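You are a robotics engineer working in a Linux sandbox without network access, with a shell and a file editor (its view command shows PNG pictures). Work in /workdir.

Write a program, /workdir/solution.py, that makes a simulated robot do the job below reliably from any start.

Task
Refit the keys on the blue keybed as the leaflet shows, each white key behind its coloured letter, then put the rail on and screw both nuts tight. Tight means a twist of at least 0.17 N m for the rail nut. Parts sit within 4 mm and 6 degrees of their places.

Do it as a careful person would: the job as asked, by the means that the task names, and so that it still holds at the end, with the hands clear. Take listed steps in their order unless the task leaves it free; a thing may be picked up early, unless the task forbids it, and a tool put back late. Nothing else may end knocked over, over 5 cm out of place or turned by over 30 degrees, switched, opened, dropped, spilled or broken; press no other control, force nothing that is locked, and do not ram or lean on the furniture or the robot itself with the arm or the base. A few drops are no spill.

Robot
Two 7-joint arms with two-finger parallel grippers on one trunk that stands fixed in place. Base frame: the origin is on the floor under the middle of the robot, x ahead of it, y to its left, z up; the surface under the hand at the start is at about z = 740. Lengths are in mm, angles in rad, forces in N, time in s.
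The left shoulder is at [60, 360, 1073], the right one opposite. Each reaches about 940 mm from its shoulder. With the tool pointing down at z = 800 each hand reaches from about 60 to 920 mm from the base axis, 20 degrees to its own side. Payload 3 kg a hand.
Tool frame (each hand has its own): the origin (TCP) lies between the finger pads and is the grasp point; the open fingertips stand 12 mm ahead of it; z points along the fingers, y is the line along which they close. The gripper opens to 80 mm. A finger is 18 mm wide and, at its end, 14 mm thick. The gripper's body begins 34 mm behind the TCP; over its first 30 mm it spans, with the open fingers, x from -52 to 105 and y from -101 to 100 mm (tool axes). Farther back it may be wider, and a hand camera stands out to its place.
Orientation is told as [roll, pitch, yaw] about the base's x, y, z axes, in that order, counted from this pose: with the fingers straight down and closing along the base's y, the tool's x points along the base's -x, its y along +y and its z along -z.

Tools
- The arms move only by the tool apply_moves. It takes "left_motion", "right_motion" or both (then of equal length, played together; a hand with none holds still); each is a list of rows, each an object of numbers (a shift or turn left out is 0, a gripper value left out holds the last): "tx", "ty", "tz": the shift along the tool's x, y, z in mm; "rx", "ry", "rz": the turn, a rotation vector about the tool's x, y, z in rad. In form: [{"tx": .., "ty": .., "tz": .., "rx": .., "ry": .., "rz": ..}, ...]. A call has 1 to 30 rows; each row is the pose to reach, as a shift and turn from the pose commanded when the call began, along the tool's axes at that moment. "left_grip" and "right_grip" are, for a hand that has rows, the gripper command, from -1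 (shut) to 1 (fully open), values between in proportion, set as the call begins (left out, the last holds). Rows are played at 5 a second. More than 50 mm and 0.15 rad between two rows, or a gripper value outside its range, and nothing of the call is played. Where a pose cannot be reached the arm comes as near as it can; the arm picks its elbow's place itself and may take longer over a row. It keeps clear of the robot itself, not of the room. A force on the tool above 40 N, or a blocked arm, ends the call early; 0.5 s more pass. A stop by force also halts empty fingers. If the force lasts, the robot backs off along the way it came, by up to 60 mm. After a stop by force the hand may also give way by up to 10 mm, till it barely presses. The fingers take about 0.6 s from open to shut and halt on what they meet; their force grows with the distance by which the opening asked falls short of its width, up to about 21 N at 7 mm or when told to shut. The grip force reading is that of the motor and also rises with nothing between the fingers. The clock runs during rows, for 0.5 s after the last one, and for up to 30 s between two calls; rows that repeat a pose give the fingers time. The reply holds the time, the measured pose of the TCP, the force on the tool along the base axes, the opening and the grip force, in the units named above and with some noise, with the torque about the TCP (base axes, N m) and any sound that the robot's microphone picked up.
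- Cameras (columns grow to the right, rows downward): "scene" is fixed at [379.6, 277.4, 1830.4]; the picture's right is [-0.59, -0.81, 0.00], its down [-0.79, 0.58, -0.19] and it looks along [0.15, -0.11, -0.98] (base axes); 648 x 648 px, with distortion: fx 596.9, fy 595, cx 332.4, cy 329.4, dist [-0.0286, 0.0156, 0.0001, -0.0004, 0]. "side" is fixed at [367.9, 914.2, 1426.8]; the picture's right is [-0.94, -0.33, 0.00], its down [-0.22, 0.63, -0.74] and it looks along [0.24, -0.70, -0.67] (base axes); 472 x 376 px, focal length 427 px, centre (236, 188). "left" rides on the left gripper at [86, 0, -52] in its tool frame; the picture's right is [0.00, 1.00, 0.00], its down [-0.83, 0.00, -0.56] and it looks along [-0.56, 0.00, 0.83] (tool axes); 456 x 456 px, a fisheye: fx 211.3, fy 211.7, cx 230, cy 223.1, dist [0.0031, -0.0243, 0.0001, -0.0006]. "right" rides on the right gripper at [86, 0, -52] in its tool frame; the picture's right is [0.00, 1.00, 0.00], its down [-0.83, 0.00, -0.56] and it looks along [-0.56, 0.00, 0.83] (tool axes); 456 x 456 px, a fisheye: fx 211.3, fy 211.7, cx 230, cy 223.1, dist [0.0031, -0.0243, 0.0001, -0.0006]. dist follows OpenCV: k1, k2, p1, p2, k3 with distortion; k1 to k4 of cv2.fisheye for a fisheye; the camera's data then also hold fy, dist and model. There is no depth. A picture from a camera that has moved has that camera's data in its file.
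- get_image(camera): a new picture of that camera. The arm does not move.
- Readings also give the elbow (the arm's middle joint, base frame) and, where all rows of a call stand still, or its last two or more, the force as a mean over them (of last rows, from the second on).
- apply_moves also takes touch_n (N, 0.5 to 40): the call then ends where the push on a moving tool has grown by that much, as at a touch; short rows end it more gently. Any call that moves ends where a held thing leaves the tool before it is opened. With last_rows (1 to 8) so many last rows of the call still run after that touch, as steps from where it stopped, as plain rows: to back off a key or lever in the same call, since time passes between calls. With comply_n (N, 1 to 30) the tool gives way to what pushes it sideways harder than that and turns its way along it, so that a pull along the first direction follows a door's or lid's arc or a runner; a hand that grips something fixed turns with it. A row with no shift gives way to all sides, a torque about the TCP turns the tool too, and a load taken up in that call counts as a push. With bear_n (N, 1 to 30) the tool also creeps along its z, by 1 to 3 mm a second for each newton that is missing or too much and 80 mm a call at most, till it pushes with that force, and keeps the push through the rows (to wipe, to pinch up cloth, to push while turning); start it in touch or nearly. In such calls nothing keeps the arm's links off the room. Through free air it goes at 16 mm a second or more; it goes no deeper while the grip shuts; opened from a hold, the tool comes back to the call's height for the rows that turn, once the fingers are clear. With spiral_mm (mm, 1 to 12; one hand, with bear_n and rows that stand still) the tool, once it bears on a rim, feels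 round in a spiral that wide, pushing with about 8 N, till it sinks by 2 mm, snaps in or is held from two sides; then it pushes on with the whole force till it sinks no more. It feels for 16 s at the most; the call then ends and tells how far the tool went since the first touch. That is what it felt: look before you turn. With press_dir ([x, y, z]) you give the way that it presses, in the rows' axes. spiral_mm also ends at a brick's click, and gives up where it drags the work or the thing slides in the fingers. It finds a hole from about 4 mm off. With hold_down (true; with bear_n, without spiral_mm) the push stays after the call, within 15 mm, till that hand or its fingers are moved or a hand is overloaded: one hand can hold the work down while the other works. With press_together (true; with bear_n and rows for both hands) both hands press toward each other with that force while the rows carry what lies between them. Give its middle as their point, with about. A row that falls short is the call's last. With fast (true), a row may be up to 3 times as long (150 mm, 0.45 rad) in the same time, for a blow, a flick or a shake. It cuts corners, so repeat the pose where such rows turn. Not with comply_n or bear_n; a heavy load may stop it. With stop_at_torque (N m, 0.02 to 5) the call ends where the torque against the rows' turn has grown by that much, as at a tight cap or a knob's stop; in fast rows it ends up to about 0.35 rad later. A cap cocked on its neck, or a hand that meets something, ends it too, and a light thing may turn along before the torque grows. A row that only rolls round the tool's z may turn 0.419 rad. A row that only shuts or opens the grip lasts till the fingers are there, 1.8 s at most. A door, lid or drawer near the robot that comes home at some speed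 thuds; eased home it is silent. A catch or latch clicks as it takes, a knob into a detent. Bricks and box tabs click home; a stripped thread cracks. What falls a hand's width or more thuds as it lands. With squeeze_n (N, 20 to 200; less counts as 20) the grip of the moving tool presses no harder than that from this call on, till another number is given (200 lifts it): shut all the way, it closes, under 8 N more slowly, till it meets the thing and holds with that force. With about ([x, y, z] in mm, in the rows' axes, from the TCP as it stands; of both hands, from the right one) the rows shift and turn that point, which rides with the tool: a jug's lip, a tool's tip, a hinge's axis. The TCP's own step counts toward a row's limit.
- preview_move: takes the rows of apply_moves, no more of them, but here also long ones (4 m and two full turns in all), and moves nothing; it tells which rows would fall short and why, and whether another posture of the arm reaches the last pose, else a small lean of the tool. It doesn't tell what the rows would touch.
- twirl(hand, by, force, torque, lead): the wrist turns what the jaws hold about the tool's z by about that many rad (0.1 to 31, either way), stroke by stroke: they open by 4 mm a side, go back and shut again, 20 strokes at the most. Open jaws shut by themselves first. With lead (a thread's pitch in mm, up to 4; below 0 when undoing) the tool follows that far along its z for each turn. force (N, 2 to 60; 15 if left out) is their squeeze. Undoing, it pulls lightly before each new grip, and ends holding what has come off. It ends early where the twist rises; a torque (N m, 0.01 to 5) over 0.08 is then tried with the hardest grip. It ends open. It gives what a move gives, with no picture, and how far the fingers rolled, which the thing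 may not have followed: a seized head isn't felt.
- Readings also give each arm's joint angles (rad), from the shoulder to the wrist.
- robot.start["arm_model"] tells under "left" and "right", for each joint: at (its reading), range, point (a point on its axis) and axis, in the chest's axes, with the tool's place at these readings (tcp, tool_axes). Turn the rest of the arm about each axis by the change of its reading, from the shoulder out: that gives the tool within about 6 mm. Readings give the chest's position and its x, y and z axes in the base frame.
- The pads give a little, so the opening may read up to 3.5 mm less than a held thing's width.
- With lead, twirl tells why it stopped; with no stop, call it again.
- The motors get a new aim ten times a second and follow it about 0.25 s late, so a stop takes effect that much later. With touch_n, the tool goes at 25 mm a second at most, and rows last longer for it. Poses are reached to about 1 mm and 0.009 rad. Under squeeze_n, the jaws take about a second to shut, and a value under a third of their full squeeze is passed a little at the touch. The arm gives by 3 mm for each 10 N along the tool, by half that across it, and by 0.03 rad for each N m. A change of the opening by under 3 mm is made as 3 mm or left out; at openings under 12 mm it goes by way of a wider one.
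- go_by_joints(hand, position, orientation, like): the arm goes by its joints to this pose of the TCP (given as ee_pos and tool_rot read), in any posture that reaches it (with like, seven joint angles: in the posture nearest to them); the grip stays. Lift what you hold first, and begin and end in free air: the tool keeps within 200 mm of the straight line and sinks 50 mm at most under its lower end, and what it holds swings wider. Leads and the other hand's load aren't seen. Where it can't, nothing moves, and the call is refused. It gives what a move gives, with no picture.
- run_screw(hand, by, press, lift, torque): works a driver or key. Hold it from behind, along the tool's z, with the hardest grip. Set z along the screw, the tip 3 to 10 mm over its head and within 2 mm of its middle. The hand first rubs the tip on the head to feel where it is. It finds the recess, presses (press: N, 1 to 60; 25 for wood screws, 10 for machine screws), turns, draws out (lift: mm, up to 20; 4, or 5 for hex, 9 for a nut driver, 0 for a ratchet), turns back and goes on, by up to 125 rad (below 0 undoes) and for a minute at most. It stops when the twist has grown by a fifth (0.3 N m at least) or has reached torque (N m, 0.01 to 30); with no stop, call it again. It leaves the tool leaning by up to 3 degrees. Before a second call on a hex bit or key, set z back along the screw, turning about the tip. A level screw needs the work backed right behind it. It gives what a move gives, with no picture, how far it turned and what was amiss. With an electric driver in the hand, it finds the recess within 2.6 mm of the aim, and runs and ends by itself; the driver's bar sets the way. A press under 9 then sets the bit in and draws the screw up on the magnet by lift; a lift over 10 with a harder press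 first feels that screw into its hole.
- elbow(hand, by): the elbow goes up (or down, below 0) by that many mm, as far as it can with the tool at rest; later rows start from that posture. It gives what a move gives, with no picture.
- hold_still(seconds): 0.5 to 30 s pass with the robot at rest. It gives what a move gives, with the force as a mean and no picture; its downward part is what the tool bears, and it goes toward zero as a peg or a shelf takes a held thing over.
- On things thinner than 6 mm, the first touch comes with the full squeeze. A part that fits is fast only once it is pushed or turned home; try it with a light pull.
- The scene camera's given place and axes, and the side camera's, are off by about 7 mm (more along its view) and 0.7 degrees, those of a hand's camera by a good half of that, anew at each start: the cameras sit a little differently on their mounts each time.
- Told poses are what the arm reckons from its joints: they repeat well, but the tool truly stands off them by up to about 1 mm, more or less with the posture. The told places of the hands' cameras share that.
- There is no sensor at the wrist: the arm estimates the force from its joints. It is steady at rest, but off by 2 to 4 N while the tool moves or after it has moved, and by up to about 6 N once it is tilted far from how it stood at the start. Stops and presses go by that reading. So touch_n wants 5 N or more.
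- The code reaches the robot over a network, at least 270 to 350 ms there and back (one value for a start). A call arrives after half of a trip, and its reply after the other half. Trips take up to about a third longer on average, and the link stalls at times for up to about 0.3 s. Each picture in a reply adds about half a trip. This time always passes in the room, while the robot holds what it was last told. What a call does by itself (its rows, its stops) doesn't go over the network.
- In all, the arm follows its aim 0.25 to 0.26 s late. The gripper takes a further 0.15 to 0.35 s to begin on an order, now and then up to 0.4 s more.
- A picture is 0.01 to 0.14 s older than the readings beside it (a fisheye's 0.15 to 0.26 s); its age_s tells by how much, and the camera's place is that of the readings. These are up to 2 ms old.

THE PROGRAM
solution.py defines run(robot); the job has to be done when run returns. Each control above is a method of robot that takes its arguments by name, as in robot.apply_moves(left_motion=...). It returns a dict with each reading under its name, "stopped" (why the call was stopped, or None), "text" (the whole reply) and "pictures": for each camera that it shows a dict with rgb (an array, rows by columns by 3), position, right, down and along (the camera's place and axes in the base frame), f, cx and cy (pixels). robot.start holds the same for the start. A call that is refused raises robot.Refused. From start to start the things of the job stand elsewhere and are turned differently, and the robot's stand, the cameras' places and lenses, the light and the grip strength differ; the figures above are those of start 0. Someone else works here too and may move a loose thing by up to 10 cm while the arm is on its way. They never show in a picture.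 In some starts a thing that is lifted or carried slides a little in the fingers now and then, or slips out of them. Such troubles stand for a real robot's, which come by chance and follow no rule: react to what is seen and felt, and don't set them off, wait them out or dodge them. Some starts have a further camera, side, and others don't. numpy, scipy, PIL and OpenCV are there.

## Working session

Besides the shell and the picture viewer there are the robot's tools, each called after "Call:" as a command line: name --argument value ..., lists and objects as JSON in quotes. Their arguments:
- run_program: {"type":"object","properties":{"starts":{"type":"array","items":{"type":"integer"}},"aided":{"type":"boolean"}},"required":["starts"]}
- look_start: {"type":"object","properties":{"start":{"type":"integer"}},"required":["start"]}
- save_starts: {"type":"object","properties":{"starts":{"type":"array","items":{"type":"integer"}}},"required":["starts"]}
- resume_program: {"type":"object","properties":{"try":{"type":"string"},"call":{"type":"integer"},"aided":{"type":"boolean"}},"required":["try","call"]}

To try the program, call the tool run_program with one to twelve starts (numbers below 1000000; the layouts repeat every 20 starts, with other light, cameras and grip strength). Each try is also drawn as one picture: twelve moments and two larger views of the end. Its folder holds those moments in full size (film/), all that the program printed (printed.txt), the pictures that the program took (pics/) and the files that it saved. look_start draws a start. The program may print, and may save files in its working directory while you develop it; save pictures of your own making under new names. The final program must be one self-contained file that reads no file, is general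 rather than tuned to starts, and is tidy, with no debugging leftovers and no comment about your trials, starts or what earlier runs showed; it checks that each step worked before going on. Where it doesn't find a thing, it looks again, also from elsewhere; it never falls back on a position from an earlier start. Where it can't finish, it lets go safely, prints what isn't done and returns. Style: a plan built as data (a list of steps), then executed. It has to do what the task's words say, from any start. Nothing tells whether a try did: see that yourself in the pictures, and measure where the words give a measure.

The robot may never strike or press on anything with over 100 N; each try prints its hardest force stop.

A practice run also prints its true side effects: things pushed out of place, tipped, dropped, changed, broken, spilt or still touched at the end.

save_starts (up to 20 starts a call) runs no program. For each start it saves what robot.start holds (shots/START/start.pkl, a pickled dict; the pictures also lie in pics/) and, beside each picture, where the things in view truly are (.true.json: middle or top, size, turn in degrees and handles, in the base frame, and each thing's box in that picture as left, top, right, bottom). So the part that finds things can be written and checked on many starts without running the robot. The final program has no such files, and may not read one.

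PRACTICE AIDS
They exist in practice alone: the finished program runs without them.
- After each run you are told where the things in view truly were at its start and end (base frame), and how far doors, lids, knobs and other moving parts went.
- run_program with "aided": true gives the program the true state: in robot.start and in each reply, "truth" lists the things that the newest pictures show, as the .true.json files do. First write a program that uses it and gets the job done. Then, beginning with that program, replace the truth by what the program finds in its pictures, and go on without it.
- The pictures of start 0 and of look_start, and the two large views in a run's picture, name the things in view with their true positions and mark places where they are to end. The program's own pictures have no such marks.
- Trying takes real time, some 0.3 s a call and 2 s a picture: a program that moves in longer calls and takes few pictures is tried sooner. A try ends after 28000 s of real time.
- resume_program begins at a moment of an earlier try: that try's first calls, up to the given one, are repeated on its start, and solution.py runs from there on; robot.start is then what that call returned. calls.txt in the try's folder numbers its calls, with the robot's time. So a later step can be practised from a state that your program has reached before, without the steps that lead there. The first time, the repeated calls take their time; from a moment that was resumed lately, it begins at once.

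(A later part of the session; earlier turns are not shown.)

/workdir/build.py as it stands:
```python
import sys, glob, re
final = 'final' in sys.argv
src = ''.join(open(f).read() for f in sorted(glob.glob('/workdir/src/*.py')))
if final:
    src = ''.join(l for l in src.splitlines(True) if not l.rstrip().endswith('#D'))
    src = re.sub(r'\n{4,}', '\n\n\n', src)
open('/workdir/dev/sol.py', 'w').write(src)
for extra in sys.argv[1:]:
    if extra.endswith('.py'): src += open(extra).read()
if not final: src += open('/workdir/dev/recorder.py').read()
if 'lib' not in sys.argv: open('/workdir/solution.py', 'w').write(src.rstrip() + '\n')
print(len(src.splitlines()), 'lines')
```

```bash
cd /workdir; cat src/c_vision.py
```

```text
# ---------------------------------------------------------------- seeing

SIGHT = 340.0  # beyond this a hand camera shows too little of an edge
Marks = namedtuple('Marks', 'points pixels normals scale weights paints by_top')


def sample(image, pixels):
    pixels = pixels.astype(np.float32)
    return cv2.remap(image, pixels[..., 0], pixels[..., 1], cv2.INTER_LINEAR)


def likeness(rgb, paint, slack=1.0):
    """How well colours agree with a paint, from 0 to 1. Slack allows for deep shade and glare."""
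    pale, full, width, dark, bright = PAINTS[paint]
    width, dark, bright = width * slack, dark / slack, bright * np.sqrt(slack)
    band = np.subtract(full, pale)
    tint = -np.diff(np.log(rgb + 6), axis=-1) - pale
    off = ((tint - np.clip(tint @ band / (band @ band), 0, 1)[..., None] * band) ** 2).sum(axis=-1) / width ** 2
    level = rgb.mean(axis=-1) + 1
    agree = 1 / ((1 + off ** 3) * (1 + (dark / level) ** 6) * (1 + (level / bright) ** 6))
    return np.maximum(agree, 1 / (1 + (level / 45) ** 4)) if paint == 'black' else agree


class Camera:
    """What is known of a camera's colours and of the way that it sits on its mount."""

    def __init__(self):
        self.gain, self.error = np.ones(3, np.float32), np.zeros(6)
        self.doubt = np.r_[[3.0] * 3, [0.007] * 3]

    def balance(self, views):
        """Take the brightness and the colour cast out of its pictures, going by the mats and the table."""
        views = [view for view in views if view.camera is self]
        for _ in range(2):
            colours = np.vstack([view.rgb[30:-130:3, 60:-60:3].reshape(-1, 3) for view in views])
            patches = {paint: colours[likeness(colours, paint) > 0.3] for paint in USUAL_COLOURS}
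            gains = [USUAL_COLOURS[paint] / np.median(patch, axis=0) for paint, patch in patches.items() if len(patch)]
            gain = np.float32(np.mean(gains or [1], axis=0))
            self.gain *= gain
            for view in views:
                view.rgb, view.maps = view.rgb * gain, {}


class View:
    def __init__(self, picture, camera, tool=None, opening=0.0):
        self.camera, self.tool, self.jitter, self.maps = camera, tool, np.zeros(6), {}
        self.rgb = picture['rgb'] * camera.gain
        self.told = np.eye(4)
        left, _, right = np.linalg.svd(np.array([picture['right'], picture['down'], picture['along']], float).T)
        self.told[:3, :3], self.told[:3, 3] = left @ right, picture['position']
        self.focal = np.array([picture['f'], picture.get('fy', picture['f'])])
        self.centre = np.array([picture['cx'], picture['cy']])
        self.dist = np.array(picture.get('dist', np.zeros(5)), float)
        self.fisheye = picture.get('model') == 'fisheye'
        self.fingers = [] if tool is None else [(finger_shape(round(opening)), tool)]

    @property
    def place(self):
        return self.told @ pose(*(self.camera.error + self.jitter))

    def lens(self, rays):
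        radius = np.hypot(rays[..., 0], rays[..., 1]) + 1e-9
        k = self.dist
        if self.fisheye:
            bent = np.minimum(np.arctan2(radius, rays[..., 2]), 1.4)
            bent = bent * np.polyval([k[3], k[2], k[1], k[0], 1], bent ** 2)
        else:
            bent = np.minimum(radius / np.maximum(rays[..., 2], 1), 1.5)
            bent = bent * np.polyval([k[4], k[1], k[0], 1], bent ** 2)
        return self.centre + self.focal * rays[..., :2] * (bent / radius)[..., None]

    def project(self, points):
        return self.lens(carry(np.linalg.inv(self.place), points))

    def slopes(self, points):
        """How far each point moves in the picture for each mm along the base axes (n x 2 x 3)."""
        return (self.project(points[:, None] + 0.05 * np.eye(3)) - self.project(points)[:, None]).swapaxes(1, 2) / 0.05

    def shows(self, points, things=()):
        """Which points lie in the picture and are hidden neither by the hand nor by the things."""
        pixels, eye = self.project(points), self.place[:3, 3]
        size = np.array(self.rgb.shape[1::-1])
        shown = ((pixels > 4) & (pixels < size - 5)).all(axis=1)
        if self.tool is not None:
            rays = (points - eye) @ self.tool[:3, :3]
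            shown &= np.linalg.norm(pixels - size / 2, axis=1) < size[0] / 2 - 7
            shown &= np.arctan2(-rays[:, 0], rays[:, 2]) < 1.34
        for shape, place in self.fingers + [member for thing in things for member in thing.members()]:
            inward = np.linalg.inv(place)
            for body in shape.solid:
                if not body.slight:
                    shown[shown] = ~body.hides(carry(inward, eye), carry(inward, points[shown]))
        return shown

    def paint_map(self, paint):
        if paint not in self.maps:
            self.maps[paint] = likeness(cv2.GaussianBlur(self.rgb, (0, 0), 0.8), paint).astype(np.float32)
        return self.maps[paint]

    def covered(self, paint, things):
        """The pixels at which these things show a paint."""
        mask = np.zeros(self.rgb.shape[:2], np.uint8)
        for shape, place in (member for thing in things for member in thing.members()):
            for body in (body for body in shape.bodies if body.paint == paint):
                pixels, along = np.int32(self.project(carry(place, body.skin)).round()), body.skin[:, 1]
                for y in np.arange(along.min(), along.max(), 10):
                    cv2.fillConvexPoly(mask, cv2.convexHull(pixels[np.abs(along - y - 5) < 15]), 1)
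        return cv2.dilate(mask, np.ones((3, 3)))

    def marks(self, thing, others):
        """The points on a thing's edges that this picture should show, with their outward normals."""
        parts, eye = [], self.place[:3, 3]
        for shape, place in thing.members():
            edges = shape.edges @ place[:3, :3].T
            edges[:, 0] += place[:3, 3]
            facing = np.einsum('nfk,nk->nf', edges[:, 2:], unit(eye - edges[:, 0]))
            upward = np.where(shape.on_flat[:, None], shape.edges[:, 2:, 2], edges[:, 2:, 2]) > 0.72
            inner = np.where(shape.by_top[:, None], upward, facing > 0)
            use = (inner.sum(axis=1) == 1) & ((facing * inner).sum(axis=1) > 0.12 * shape.by_top)
            outward = np.einsum('nfk,nf->nk', edges[:, 2:], np.where(shape.by_top[:, None], ~inner, True) * 1.0)
            behind = edges[:, 0] + unit(outward) + 60 * unit(edges[:, 0] - eye)
            for body in shape.plain:
                use &= shape.by_top | ~body.hides(*(carry(np.linalg.inv(place), end) for end in (eye, behind)))
            parts.append((edges[use, 0], edges[use, 1], outward[use], shape.paints[use], shape.by_top[use]))
        points, along, outward, paints, by_top = map(np.concatenate, zip(*parts))
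        shown = np.linalg.norm(points - eye, axis=1) < (SIGHT if self.fisheye else np.inf)
        shown[shown] = self.shows(points[shown], [thing] + [other for other in others if other is not thing])
        points, slopes = points[shown], self.slopes(points[shown])
        along, outward = (np.einsum('nij,nj->ni', slopes, way[shown]) for way in (along, outward))
        normals = unit(along[:, ::-1] * [1, -1])
        normals *= np.sign((normals * outward).sum(axis=1))[:, None]
        scale = np.maximum(1, 0.6 * self.focal[0] / np.linalg.norm(points - eye, axis=1))
        weights = np.minimum(1, np.linalg.norm(along, axis=1) / 5)
        return Marks(points, self.project(points), normals, scale, weights, paints[shown], by_top[shown])

    def find_edges(self, marks, reach):
        """For each mark the pixel of the nearest fitting edge along its normal, and how sure that is."""
        steps = np.arange(-reach - 3, reach + 3.1, 0.5)
        across = marks.normals * marks.scale[:, None]
        line = marks.pixels[:, None] + across[:, None] * steps[:, None]
        colours = np.mean([sample(self.rgb, line + k * across[:, None, ::-1] * [1, -1]) for k in (-1, 0, 1)], axis=0)
        slope = np.linalg.norm(ndimage.gaussian_filter1d(colours, 1.2, axis=1, order=1), axis=2)
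        colours = ndimage.uniform_filter1d(colours, 3, axis=1)
        agree, allow = np.zeros((2,) + colours.shape[:2])
        for paint in set(marks.paints):
            own = marks.paints == paint
            agree[own], allow[own] = (likeness(colours[own], paint, slack) for slack in (1, SLACK.get(paint, 1)))
        inside, outside, middle = np.s_[:, 1:-9], np.s_[:, 9:-1], np.s_[:, 5:-5]
        level = np.log(colours.mean(axis=2) + 10)
        lighter_inside = np.where(np.isin(marks.paints, ('black', 'hole')), -1, marks.by_top)[:, None]
        shading = np.clip(4 * lighter_inside * (level[:, 2:-8] - level[:, 8:-2]), 0, 1)
        contrast = np.clip(4 * np.abs(np.log((colours[:, 2:-8] + 10) / (colours[:, 8:-2] + 10))).max(axis=2), 0, 1)
        worth = np.max([agree[inside] - agree[outside], agree[inside] * shading,
                        0.5 * (allow[inside] - agree[outside]) * contrast], axis=0)
        before, peak, after = slope[:, 4:-6], slope[middle], slope[:, 6:-4]
        worth *= (peak >= before) & (peak > after)
        worth *= peak / (peak + 1.0)
        rows = np.arange(len(worth))
        best = rows, (worth / (1 + (steps[5:-5] / reach) ** 2)).argmax(axis=1)
        bend = np.minimum(before[best] - 2 * peak[best] + after[best], -1e-6)
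        found = steps[5:-5][best[1]] + np.clip(0.25 * (before[best] - after[best]) / bend, -0.25, 0.25)
        return marks.pixels + across * found[:, None], np.clip((worth[best] - 0.1) / 0.3, 0, 1)


def levers(slopes, points, place):
    """How the pixels follow a shift and turn along the axes of a pose, from their slopes in the base frame."""
    arms = (points - place[:3, 3]).reshape(slopes.shape[:1] + (1,) * (slopes.ndim - 2) + (3,))
    return np.concatenate([slopes @ place[:3, :3], np.cross(arms, slopes) @ place[:3, :3]], axis=-1)


def snap(thing, views, others, doubt):
    """Coarse fit: try many poses within the doubt, and keep the one that has the paint inside the edges."""
    random = np.random.default_rng(0)
    for shrink, gap in ((1.0, 3.5), (0.5, 2.5), (0.25, 2.0)):
        tries = random.normal(size=(700, 6)) * doubt * shrink * random.uniform(0.3, 1, (700, 1))
        tries[0] = 0
        score = np.zeros(len(tries))
        for view in views:
            marks = view.marks(thing, others)
            moves = levers(view.slopes(marks.points), marks.points, thing.place)
            for paint in set(marks.paints):
                pick = np.flatnonzero(marks.paints == paint)
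                pick = pick[::1 + len(pick) // 80]
                pixels = marks.pixels[pick] + (moves[pick] @ tries.T).transpose(2, 0, 1)
                across = marks.normals[pick] * marks.scale[pick, None] * gap
                image = view.paint_map(paint)
                score += (sample(image, pixels - across) - sample(image, pixels + across)).sum(axis=1)
        thing.place = thing.place @ pose(*tries[score.argmax()])


def fit(things, views, others, doubts, jitter=False, calibrate=False, reaches=(4, 2.5, 1.5)):
    """Fine fit: move the things, within their doubts, till their edges lie on those in the pictures.

    With jitter each picture may be a little off its told place; with calibrate the cameras' mounts
    are fitted too. Each thing's match becomes the share of its edges that were found in place,
    and its evidence the amount by which these outweigh the others.
    """
    cameras = list({view.camera: None for view in views})
    unknowns = things + views + cameras
    columns = {unknown: slice(6 * i, 6 * i + 6) for i, unknown in enumerate(unknowns)}
    sigma = np.concatenate(list(doubts) + [np.r_[[0.3] * 3, [0.001] * 3] * jitter] * len(views)
                           + [camera.doubt * calibrate for camera in cameras])
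    starts = [thing.place for thing in things] + [view.jitter for view in views] + [c.error for c in cameras]
    change = np.zeros(len(sigma))
    for reach in reaches:
        seen = [(thing, view, view.marks(thing, things + others)) for thing in things for view in views]
        seen = [(thing, view, marks, carry(np.linalg.inv(thing.place), marks.points), *view.find_edges(marks, reach))
                for thing, view, marks in seen if len(marks.points)]
        for _ in range(3):
            normal, gradient = np.eye(len(sigma)), change.copy()
            hits = {thing: np.zeros(2) for thing in things}
            for thing, view, marks, own, found, sure in seen:
                points = carry(thing.place, own)
                across = marks.normals / marks.scale[:, None]
                miss = ((view.project(points) - found) * across).sum(axis=1)
                slopes = np.einsum('ni,nij->nj', across, view.slopes(points))
                by_camera = -levers(slopes, points, view.place)
                where = np.r_[columns[thing], columns[view], columns[view.camera]]
                rows = np.hstack([levers(slopes, points, thing.place), by_camera, by_camera]) * sigma[where]
                weight = marks.weights * sure / (1 + (miss / (0.5 * reach)) ** 2) ** 2 / 0.5 ** 2
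                normal[np.ix_(where, where)] += rows.T @ (rows * weight[:, None])
                gradient[where] += rows.T @ (weight * miss)
                hits[thing] += marks.weights @ (sure * (np.abs(miss) < 1.0)), marks.weights.sum()
            change -= np.linalg.solve(normal, gradient)
            for unknown, start in zip(unknowns, starts):
                step = (change * sigma)[columns[unknown]]
                if unknown in things:
                    unknown.place = start @ pose(*step)
                elif unknown in views:
                    unknown.jitter = start + step
                else:
                    unknown.error = start + step
    for thing in things:
        found, sought = hits[thing]
        thing.match, thing.evidence = found / (sought + 1), found - sought / 2


class TopView:
    """The pictures laid onto level planes, to look for parts by the paints that known things do not explain."""
    CELL = 2.5

    def __init__(self, views, low, high, known=()):
        self.views, self.known, self.looks, self.maps = views, known, {}, {}
        self.xs, self.ys = (np.arange(a, b, self.CELL) for a, b in zip(low, high))

    def paint_map(self, paint, height):
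        height = 5 * round(height / 5)
        if height not in self.looks:
            points = np.stack(np.meshgrid(self.xs, self.ys, [height]), axis=-1)[:, :, 0]
            self.looks[height] = []
            for view in self.views:
                rays = view.place[:3, 3] - points
                weight = unit(rays)[..., 2] ** 6 / np.abs(rays[..., 2]) ** 2
                shown = unit(rays)[..., 2] > 0.45
                shown[shown] = view.shows(points[shown])
                self.looks[height].append((view, view.project(points), weight * shown))
        if (paint, height) not in self.maps:
            looks = self.looks[height]
            total = sum(weight * sample(view.paint_map(paint) * (1 - view.covered(paint, self.known)), pixels)
                        for view, pixels, weight in looks)
            self.maps[paint, height] = np.float32(total / (sum(look[2] for look in looks) + 1e-12))
        return self.maps[paint, height]

    def paint_at(self, paint, points):
        cells = (points[None, :, :2] - (self.xs[0], self.ys[0])) / self.CELL
        return sample(self.paint_map(paint, points[0, 2]), cells)[0]

    def stencils(self, members, turn):
        """For each paint that shows from above: its height and a filter that answers to it."""
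        tops = [(body, carry(pose(rz=turn) @ place, body.corners)) for shape, place in members for body in shape.bodies
                if body.paint not in (None, 'hole') and (not body.flat or place[2, 2] > 0.7)]
        tops.sort(key=lambda top: top[1][:, 2].max())
        half = int(max(np.abs(corners[:, :2]).max() for _, corners in tops) / self.CELL) + 6
        canvas = np.zeros((2 * (2 * half + 1),) * 2, np.uint8)
        heights = {}
        for body, corners in tops:
            heights.setdefault(body.paint, corners[:, 2].max())
            outline = cv2.convexHull(np.int32((corners[:, :2] * 2 / self.CELL + 2 * half + 0.5) * 16))
            cv2.fillConvexPoly(canvas, outline, list(heights).index(body.paint) + 1, shift=4)
        for number, (paint, height) in enumerate(heights.items(), 1):
            inside = cv2.resize(np.float32(canvas == number), None, fx=0.5, fy=0.5, interpolation=cv2.INTER_AREA)
            ring = cv2.dilate(inside, np.ones((11, 11))) - cv2.dilate(inside, np.ones((3, 3)))
            if paint in DOTS:
                ring *= cv2.resize(np.float32(canvas > 0), None, fx=0.5, fy=0.5, interpolation=cv2.INTER_AREA)
            if inside.any():
                yield paint, height, inside / inside.sum() - ring / ring.sum()

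    def search(self, thing, count):
        """The likeliest poses of a thing that is slid and turned on the level at which it lies."""
        rest = pose(*-thing.place[:2, 3]) @ thing.place
        members = [(shape, pose(*-thing.place[:2, 3]) @ place) for shape, place in thing.members()]
        turns = np.arange(0, thing.shape.sweep if abs(rest[2, 2]) > 0.99 else 2 * np.pi, np.pi / 36)
        scores = np.array([np.mean([np.sqrt(np.maximum(cv2.filter2D(self.paint_map(paint, height), -1, stencil), 0))
                                    for paint, height, stencil in self.stencils(members, turn)], axis=0) ** 2
                           for turn in turns])
        best = scores.max(axis=0)
        peaks = np.argwhere((best == ndimage.maximum_filter(best, 13)) & (best > 0.1))
        peaks = sorted(map(tuple, peaks), key=lambda peak: -best[peak])[:count]
        self.last = [best[p] for p in peaks]  #D
        return [pose(self.xs[column], self.ys[row], rz=turns[scores[:, row, column].argmax()]) @ rest
                for row, column in peaks]
```

```bash
cd /workdir; cat src/e_arm.py
```

```text
# ---------------------------------------------------------------- moving

DOWN = np.diag([-1.0, 1.0, -1.0, 1.0])  # the tool's pose at zero roll, pitch and yaw
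UP = np.array([0.0, 0.0, 1.0])
FINGERTIP = 12.0


class Trouble(Exception):
    """Something did not go as planned; the step has to look again and start over."""


def first(choices, complaint):
    for choice in choices:
        return choice
    raise Trouble(complaint)


def tool_pose(x, y, z, yaw=0.0, lean=0.0, roll=0.0):
    """Fingers down, then leaned so that they point away from the hand camera, rolled sideways and turned."""
    return pose(x, y, z, rz=yaw) @ pose(rx=roll) @ pose(ry=-lean) @ DOWN


def raised(place, by):
    return pose(z=by) @ place


def at_height(place, z):
    return raised(place, z - place[2, 3])


def wrapped(angle):
    return (angle + np.pi) % (2 * np.pi) - np.pi


class Arm:
    UPPER_ARM, FOREARM, FOREARM_BEND, WRIST_OFFSET, HAND_LENGTH = 326.5, 392.5, 0.21, 88.0, 207.0

    def __init__(self, robot, name):
        self.robot, self.name, self.side = robot, name, 1 if name == 'left' else -1
        self.camera, self.parked, self.tangled = Camera(), False, False
        self.held = self.hold = self.refuge = None  # the thing in the fingers, its hold, and where to leave it
        model = robot.start['arm_model'][name]
        self.shoulder = np.add(robot.start['chest position'], model['point'][1])
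        self.sense = -np.sign(np.dot(model['axis'][6], model['tool_axes'][2]))
        self.wrist_middle, self.wrist_range = self.sense * np.mean(model['range'][6]), np.ptp(model['range'][6]) / 2
        self.read(robot.start)

    def read(self, reply):
        self.reply, self.opening = reply, reply[self.name + '_width']
        self.place = np.eye(4)
        self.place[:3, :3] = Rotation.from_euler('xyz', reply[self.name + '_tool_rot']).as_matrix()
        self.place = pose(*reply[self.name + '_ee_pos']) @ self.place @ DOWN
        if reply['stopped']: print('  STOP', self.name, self.place[:3, 3], reply['stopped'], reply[self.name + '_force'])  #D
        if self.held:
            self.held.place = self.place @ np.linalg.inv(self.hold.tool)
            if self.opening < self.hold.width - 7:
                raise Trouble('the part slipped out of the fingers')

    def posture(self, place):
        """With the elbow up: the reach left at a tool pose, and the last joint's angle from its middle."""
        axis, forearm = place[:3, 2], place[:3, 3] - self.shoulder
        for _ in range(2):
            wrist = place[:3, 3] - self.HAND_LENGTH * axis - self.shoulder
            wrist -= self.WRIST_OFFSET * unit(forearm - (forearm @ axis) * axis)
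            span = np.linalg.norm(wrist)
            cosine = (self.FOREARM ** 2 + span ** 2 - self.UPPER_ARM ** 2) / (2 * self.FOREARM * span)
            dip = np.arccos(min(cosine, 1)) + self.FOREARM_BEND - np.arcsin(wrist[2] / span)
            forearm = unit(wrist * (1, 1, 0)) * np.cos(dip) - UP * np.sin(dip)
        turn = np.arctan2(-forearm @ place[:3, 1], -forearm @ place[:3, 0])
        return self.UPPER_ARM + self.FOREARM - span, wrapped(turn - self.wrist_middle)

    def spare(self, place):
        """The reach to spare at a tool pose; below zero where the arm cannot take it."""
        reach, turn = self.posture(place)
        return min(reach, 100 * (self.wrist_range - abs(turn)))

    def inward(self, place):
        """The level direction from a pose toward the shoulder."""
        return unit((self.shoulder - place[:3, 3]) * (1, 1, 0))

    def angles(self, place):
        """A tool pose as its position, its tilt and its yaw, which is counted on through the wrist's range."""
        turn = Rotation.from_matrix((place @ DOWN)[:3, :3])
        yaw = 2 * np.arctan2(*turn.as_quat()[2:])
        dx, dy = place[:2, 3] - self.shoulder[:2]
        about = np.arctan2(dy, dx) + self.wrist_middle + self.posture(place)[1]
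        return np.r_[place[:3, 3], (turn * Rotation.from_rotvec(-yaw * UP)).as_rotvec(), about + wrapped(yaw - about)]

    def between(self, start, end, pace):
        ends = self.angles(start), self.angles(end)
        span = ends[1] - ends[0]
        count = 1 + int(max(np.linalg.norm(span[:3]) / pace, np.linalg.norm(span[3:]) / 0.13))
        return [pose(*row[:6]) @ pose(rz=row[6]) @ DOWN for row in np.linspace(*ends, count + 1)[1:]]

    def rows(self, way):
        return [dict(zip(('tx', 'ty', 'tz', 'rx', 'ry', 'rz'), offset(self.place, place).tolist())) for place in way]

    def play(self, way, opening=None, **options):
        options[self.name + '_motion'] = self.rows(way)
        if opening is not None:
            options[self.name + '_grip'] = float(np.clip(opening / 40 - 1, -1, 1))
        self.parked = False
        self.read(self.robot.apply_moves(**options))
        return not self.reply['stopped']

    def move(self, *targets, pace=45, opening=None):
        """Go through free air by way of the targets."""
        targets, short = list(targets), 0
        while short < 3:
            legs = [self.between(a, b, pace) for a, b in zip([self.place] + targets, targets)]
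            way = sum(legs, [])
            if not self.play(way[:20] + way[-1:] * (len(way) <= 20), opening):
                raise Trouble(f'the {self.name} arm was stopped: {self.reply["stopped"]}')
            if np.linalg.norm(offset(self.place, way[:20][-1]) * [1, 1, 1, 100, 100, 100]) > 4:
                print('  SHORT', self.name, offset(self.place, way[:20][-1]).round(2), self.place[:3, 3].round(), self.reply[self.name + '_joint angles'])  #D
                short += 1
                if short == 2:
                    self.raise_elbow()
            elif len(way) <= 20:
                return
            targets = targets[min(np.searchsorted(np.cumsum([len(leg) for leg in legs]), 21), len(targets) - 1):]
        self.tangled = True
        raise Trouble(f'the {self.name} arm cannot reach its aim')

    def unwind(self):
        """Roll the hand about its own axis till the wrist is well away from its stops."""
        turn = self.sense * self.reply[self.name + '_joint angles'][6] - self.wrist_middle
        if abs(turn) > 1.5:
            self.play([self.place @ pose(rz=angle) for angle in np.linspace(0, turn - np.sign(turn), 16)[1:]])

    def is_wound_up(self):
        """Whether the joints that roll the arm's links have wandered toward their stops."""
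        return np.abs(self.reply[self.name + '_joint angles'][:5:2]).max() > 1.8

    def untangle(self):
        """Draw the hand up and back, and bring the joints into the posture that they began in."""
        point, self.tangled = (380, 420 * self.side, TABLE + 330), False
        high = at_height(self.place, max(self.place[2, 3], TABLE + 200))
        for place in (high, pose(*point - high[:3, 3]) @ high):
            self.play([pose(*shift) @ self.place for shift in np.linspace(0, place[:3, 3] - self.place[:3, 3], 30)])
        self.read(self.robot.go_by_joints(hand=self.name, position=list(point), orientation=[0, 0, 0],
                                          like=self.robot.start[self.name + '_joint angles']))
        print('  untangled', self.name, self.reply[self.name + '_joint angles'])  #D

    def raise_elbow(self):
        self.read(self.robot.elbow(hand=self.name, by=200))
        print('  elbow', self.reply[self.name + '_joint angles'], self.reply['text'][:60] if self.reply['stopped'] else '')  #D

    def elbow_drift(self):
        """How far the elbow has wandered out of the upright plane through shoulder and wrist."""
        wrist = self.place[:3, 3] - self.HAND_LENGTH * self.place[:3, 2]
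        return abs(unit(np.cross(wrist - self.shoulder, UP)) @ (self.reply[self.name + '_elbow'] - self.shoulder))

    def settle(self, target):
        """Take out what is left of the way to a pose."""
        for _ in range(3):
            self.play(self.between(self.place, target, 20) + [target])
            if np.linalg.norm(offset(self.place, target) * [1, 1, 0.5, 20, 40, 80]) < 0.35:
                break

    def feel(self, target, opening=None, force=6):
        """Go slowly toward a pose and stop at a touch. Tells how much of the way is left."""
        left = np.inf
        while True:
            self.play(self.between(self.place, target, 10)[-30:], opening, touch_n=force)
            before, left = left, np.linalg.norm(target[:3, 3] - self.place[:3, 3])
            if left < 1.5 or left > before - 1.5:  # the force reading is unsteady: only a second stop there is a touch
                return left

    def search_hole(self):
        """With the held part resting on a stud's end, feel round till it slips over."""
        self.play([self.place] * 2, bear_n=7, spiral_mm=3.5, press_dir=(-self.place[2, :3]).tolist())

    def grip(self, opening):
        self.play([self.place], opening)

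    def close_on(self, thing, hold):
        """Shut the fingers on a thing. If they do not stop at its width, they open again."""
        opening = self.opening
        self.grip(0)
        print('  grip', self.opening, self.reply[self.name + '_finger_force'])  #D
        if not -4 < self.opening - hold.width < 2:
            print('  width', self.opening, hold.width)  #D
            self.grip(opening)
            raise Trouble('the fingers did not close on the part')
        self.held, self.hold = thing, hold._replace(tool=np.linalg.inv(thing.place) @ self.place)

    def let_go(self, play=5):
        thing, self.held = self.held, None
        self.grip(self.hold.width + play)
        return thing

    def load(self, opening=None):
        """The hand with what it holds, as one thing."""
        hand = Thing(hand_shape(round(max(self.opening, opening or 0))), self.place)
        hand.riders = [(self.held.shape, np.linalg.inv(self.hold.tool))] if self.held else []
        return hand

    def look(self):
        picture = self.robot.get_image(camera=self.name)['pictures'][self.name]
        return View(picture, self.camera, self.place, self.opening)


# ---------------------------------------------------------------- ways to hold a part

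Hold = namedtuple('Hold', 'cost tool width')  # tool: the tool's pose in the part's frame
Grasp = namedtuple('Grasp', 'cost arm start hold')  # start: the part's pose as the fingers take it
# Along a part: the best place to take it, and the first and last from which it can be fitted.
HOLD_SPANS = {'white': (10, -26, 46), 'black': (33, -18, 48), 'rail': (0, -75, 75), 'nut': (0, 0, 0)}
HOLD_DEPTHS = {'white': 8.5, 'black': 8.5, 'rail': 9.5, 'nut': 10.5}
SPARE = 12.0


def roll_of(thing):
    """How a thing lies: by how many quarter turns it is rolled about its long axis, and by what angle more."""
    if thing.shape is NUT:
        return 2 * (thing.place[2, 2] < -0.3), 0.0
    roll = np.arctan2(-thing.place[2, 0], thing.place[2, 2])
    quarters = round(roll / (np.pi / 2))
    return quarters % 4, roll - quarters * np.pi / 2


def lies_level(thing):
    return thing.place[2, 2] > np.cos(0.2)


def levelled(thing):
    """A thing's pose without the slight tilt that closing fingers take out anyway."""
    quarters, rest = roll_of(thing)
    middle = pose(z=thing.shape.corners[:, 2].max() / 2)
    if thing.shape is NUT and abs(thing.place[2, 2]) > 0.985:
        return pose(*(thing.place @ middle)[:3, 3], ry=quarters * np.pi / 2) @ np.linalg.inv(middle)
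    return thing.place @ middle @ pose(ry=-np.clip(rest, -0.25, 0.25)) @ np.linalg.inv(middle)


@functools.lru_cache
def holds(shape, quarters=0, anywhere=False):
    """The holds on a part that lies rolled by so many quarter turns: those fit for seating it, or all."""
    best, front, back = HOLD_SPANS[shape.kind]
    leans, rolls = (0, 0.12, 0.24, -0.12, -0.24, -0.4), (0,)
    if anywhere:
        leans, rolls = (0, 0.15, 0.3, 0.5, -0.15, -0.3, -0.55) + (-0.8, -1.1) * (shape is NUT), (0, -0.14, 0.14)
        front, back = np.array([-1, 1]) * (shape is not NUT) * (shape.corners[:, 1].max() - 7)
    turn, found = pose(ry=quarters * np.pi / 2), []
    for y in np.linspace(front, back, 1 + int(back - front) // 11):
        pinched = [body for body in shape.solid if body.corners[:, 1].min() < y + 10 > y - 10 < body.corners[:, 1].max()]
        if len(pinched) > 1 and shape is not NUT and anywhere:
            continue
        body = carry(turn, pinched[0].corners)
        middle, width = (body[:, 0].min() + body[:, 0].max()) / 2, np.ptp(body[:, 0])
        top = body[:, 2].max() if anywhere else min(body[:, 2].max(), KEY_HEIGHT)  # a black key's tapered cap would roll
        tips = max(top - HOLD_DEPTHS[shape.kind], carry(turn, shape.corners)[:, 2].min() + 2.5)
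        for lean, flip, roll in itertools.product(leans, (0, 1)[:1 + (shape.sweep > np.pi)], rolls):
            z = tips + FINGERTIP * np.cos(lean) + 7 * abs(np.sin(lean))
            tool = np.linalg.inv(turn) @ tool_pose(middle, y, z, np.pi * (0.5 + flip), lean, roll)
            found.append(Hold(abs(y - best) / 10 + 5 * abs(lean) + 15 * flip * (not anywhere) + 100 * abs(roll), tool, width))
    return sorted(found, key=lambda hold: hold.cost)


def strain(arm, tool):
    """What it costs an arm to take a tool pose."""
    reach, turn = arm.posture(tool)
    spare = min(reach, 100 * (arm.wrist_range - abs(turn)))
    return np.inf if spare < SPARE else max(0, 40 - spare) / 4 + abs(turn) + 10 * np.arccos(min(-tool[2, 2], 1))


def easiest(arm, hold, places):
    """Of several poses of a held part, the one that strains the arm least, after that strain."""
    return min(((strain(arm, place @ hold.tool), place) for place in places), key=lambda choice: choice[0])


def release_height(shape, hold):
    """How far over its seat a part is let go. A key slides the last way, as the fingers stay over its neighbours."""
    tips = carry(hold.tool, grid((-9, 9), (0,), (FINGERTIP,)))[:, 2].min()
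    return 0.0 if shape in (RAIL, NUT) else KEY_HEIGHT + 3 - tips


def seating_holds(shape, bench):
    """The holds for the next part of a shape that leave room to open the fingers over its seat."""
    solids, seat = Solids([bench.bed]), bench.seats(shape)[0]
    rooms = [solids.gap(Thing(finger_shape(round(hold.width + 10)), raised(seat, release_height(shape, hold)) @ hold.tool), 1.5)
             for hold in holds(shape)]
    return [hold for hold, room in zip(holds(shape), rooms) if room > max(rooms) - 0.3]


def grasps(arms, thing, choices=None, goals=None):
    """The ways to take a thing, the easiest first: by any hold, or by those choices that bring it to a goal."""
    found, starts = [], twins(thing.shape, levelled(thing))
    for arm, hold in itertools.product(arms, choices or holds(thing.shape, roll_of(thing)[0], True)):
        cost = hold.cost + 2 * arm.parked + (easiest(arm, hold, goals)[0] if goals else 0)
        if cost < np.inf:
            found += [Grasp(cost + strain(arm, start @ hold.tool), arm, start, hold) for start in starts]
    return sorted((grasp for grasp in found if grasp.cost < np.inf), key=lambda grasp: grasp.cost)


def meetings(tools, middle):
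    """Poses in mid-air for a part that both hands hold, the left one from the left."""
    across = unit(tools[1][:3, 2] - tools[0][:3, 2])
    down = tools[0][:3, 2] + tools[1][:3, 2] + 0.01 * tools[0][:3, 1]
    up = -unit(down - (down @ across) * across)
    frame = np.eye(4)
    frame[:3, :3] = np.cross(across, up), across, up
    frame = frame @ pose(*-(tools[0][:3, 3] + tools[1][:3, 3]) / 2)
    return [pose(*middle, rz=yaw) @ pose(ry=pitch) @ frame
            for yaw, pitch in grid((0, -0.4, 0.4), np.arange(12) * np.pi / 6)]
```

```bash
cd /workdir; cat dev/recorder.py; cat dev/ev.py; cat dev/lg.sh; python3 build.py; tail -5 solution.py
```

```text
# ---- development only: record what the program saw and believed
import pickle as _pickle, time as _time
_LOG = dict(views=[], tracks=[], notes=[])
_SHN = {PARTS[n].shape: (p if n in WHITE_NOTES else PARTS[n].shape.kind) for n in PARTS for p in [WHITE_NOTES.get(n, (0, 0))[1]]}
_SHN[BED] = 'bed'; _SHN[LEAFLET] = 'leaflet'
def _dump(t): return (_SHN[t.shape], t.place.copy(), [(_SHN[s], p.copy()) for s, p in t.riders], t.match)
class _Robot:
    def __init__(s, robot): s.r, s.start, s.Refused, s.n, s.truth = robot, robot.start, robot.Refused, 0, None
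    def __getattr__(s, k): return getattr(s.r, k)
    def get_image(s, camera):
        r = s.r.get_image(camera=camera); s.n += 1; s.truth = r.get('truth'); _LOG['robot'] = (s.n, s.truth, None); return r
_view_init = View.__init__
def _init(self, picture, camera, tool=None, opening=0.0):
    _view_init(self, picture, camera, tool, opening)
    self.index = len(_LOG['views']); n, truth, clock = _LOG.get('robot', (0, None, 0))
    _LOG['views'].append(dict(n=n, truth=truth, clock=clock, tool=tool, opening=opening, error=camera.error.copy(), gain=camera.gain.copy(), step=_step()))
View.__init__ = _init
_track = Bench.track
def _tr(self, thing, views, doubt, *a, **k):
    import sys
    case = dict(by=sys._getframe(1).f_code.co_name, step=_step(), thing=_dump(thing), others=[_dump(t) for t in self.things if t is not thing], views=[v.index for v in views], doubt=doubt, errors=[v.camera.error.copy() for v in views])
    ok = _track(self, thing, views, doubt, *a, **k)
    case.update(ok=ok, after=_dump(thing)); _LOG['tracks'].append(case)
    return ok
Bench.track = _tr
_ji = Job.__init__
def _j(self, robot):
    _ji(self, robot); _LOG_JOB[:] = [self]
Job.__init__ = _j
_LOG_JOB = []
def _step(): return str(getattr(_LOG_JOB[0], 'step', None)) if _LOG_JOB else None
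_fl = Bench.find_loose
def _f(self, views, low, high, *a, **k):
    _LOG.setdefault('finds', []).append(dict(views=[v.index for v in views], errors=[v.camera.error.copy() for v in views], low=low, high=high, things=[_dump(t) for t in self.things], fitted=dict(self.fitted), step=_step(), fallen=bool(a or k)))
    return _fl(self, views, low, high, *a, **k)
Bench.find_loose = _f
import builtins as _b, traceback as _tb
_lines = []
def print(*a):
    _lines.append(' '.join(map(str, a)))
_run = run
def run(robot):
    t = _time.time(); c = _time.process_time()
    try: _run(_Robot(robot))
    except Exception:
        print(_tb.format_exc()); _b.print(_tb.format_exc()[-420:])
    finally:
        open('log.txt', 'w').write('\n'.join(_lines) + '\n')
        _b.print('\n'.join(l[:110] for l in _lines if l[:1] not in ' T' and ': ' in l)[-700:])
        _b.print('real', round(_time.time() - t), 'cpu', round(_time.process_time() - c))
        _pickle.dump(_LOG, open('rec.pkl', 'wb'))
# usage: ev.py run -> when loose things truly moved or tilted (between views), other than onto the bed
from h import *
for run in sys.argv[1:]:
  r=Rec(run); prev={}; print(run)
  for i,v in enumerate(r.log['views']):
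    if not v['truth']: continue
    now=[(t['name'],tuple(t['centre']),t['yaw'],t.get('tilt')) for t in v['truth']]
    for n in now:
        old=prev.setdefault(n[0],[])
        if not any(np.abs(np.subtract(o[1],n[1])).max()<4 and abs(o[3]-n[3])<8 for o in old):
            if i>12 and (n[3]>6 or n[1][2]<772 or 'keybed' in n[0]): print('  ',i,v['step'][-14:],n)
            old.append(n)
# usage: lg.sh run from-pattern [n]
sed -n "/$2/,\$p" /workdir/runs/$1/log.txt | grep -v "found False" | head -${3:-40} | sed -E 's/stopped in row ([0-9]+) \((left|right) hand\): /r\1 /; s/; the commanded pose[^[]*/ /; s/the force on the tool changed by as much as was asked/touch/; s/ +/ /g; s/\[ /[/g; s/-?0\.00?[0-9]? /0 /g' | cut -c1-150
1753 lines
    finally:
        open('log.txt', 'w').write('\n'.join(_lines) + '\n')
        _b.print('\n'.join(l[:110] for l in _lines if l[:1] not in ' T' and ': ' in l)[-700:])
        _b.print('real', round(_time.time() - t), 'cpu', round(_time.process_time() - c))
        _pickle.dump(_LOG, open('rec.pkl', 'wb'))
```

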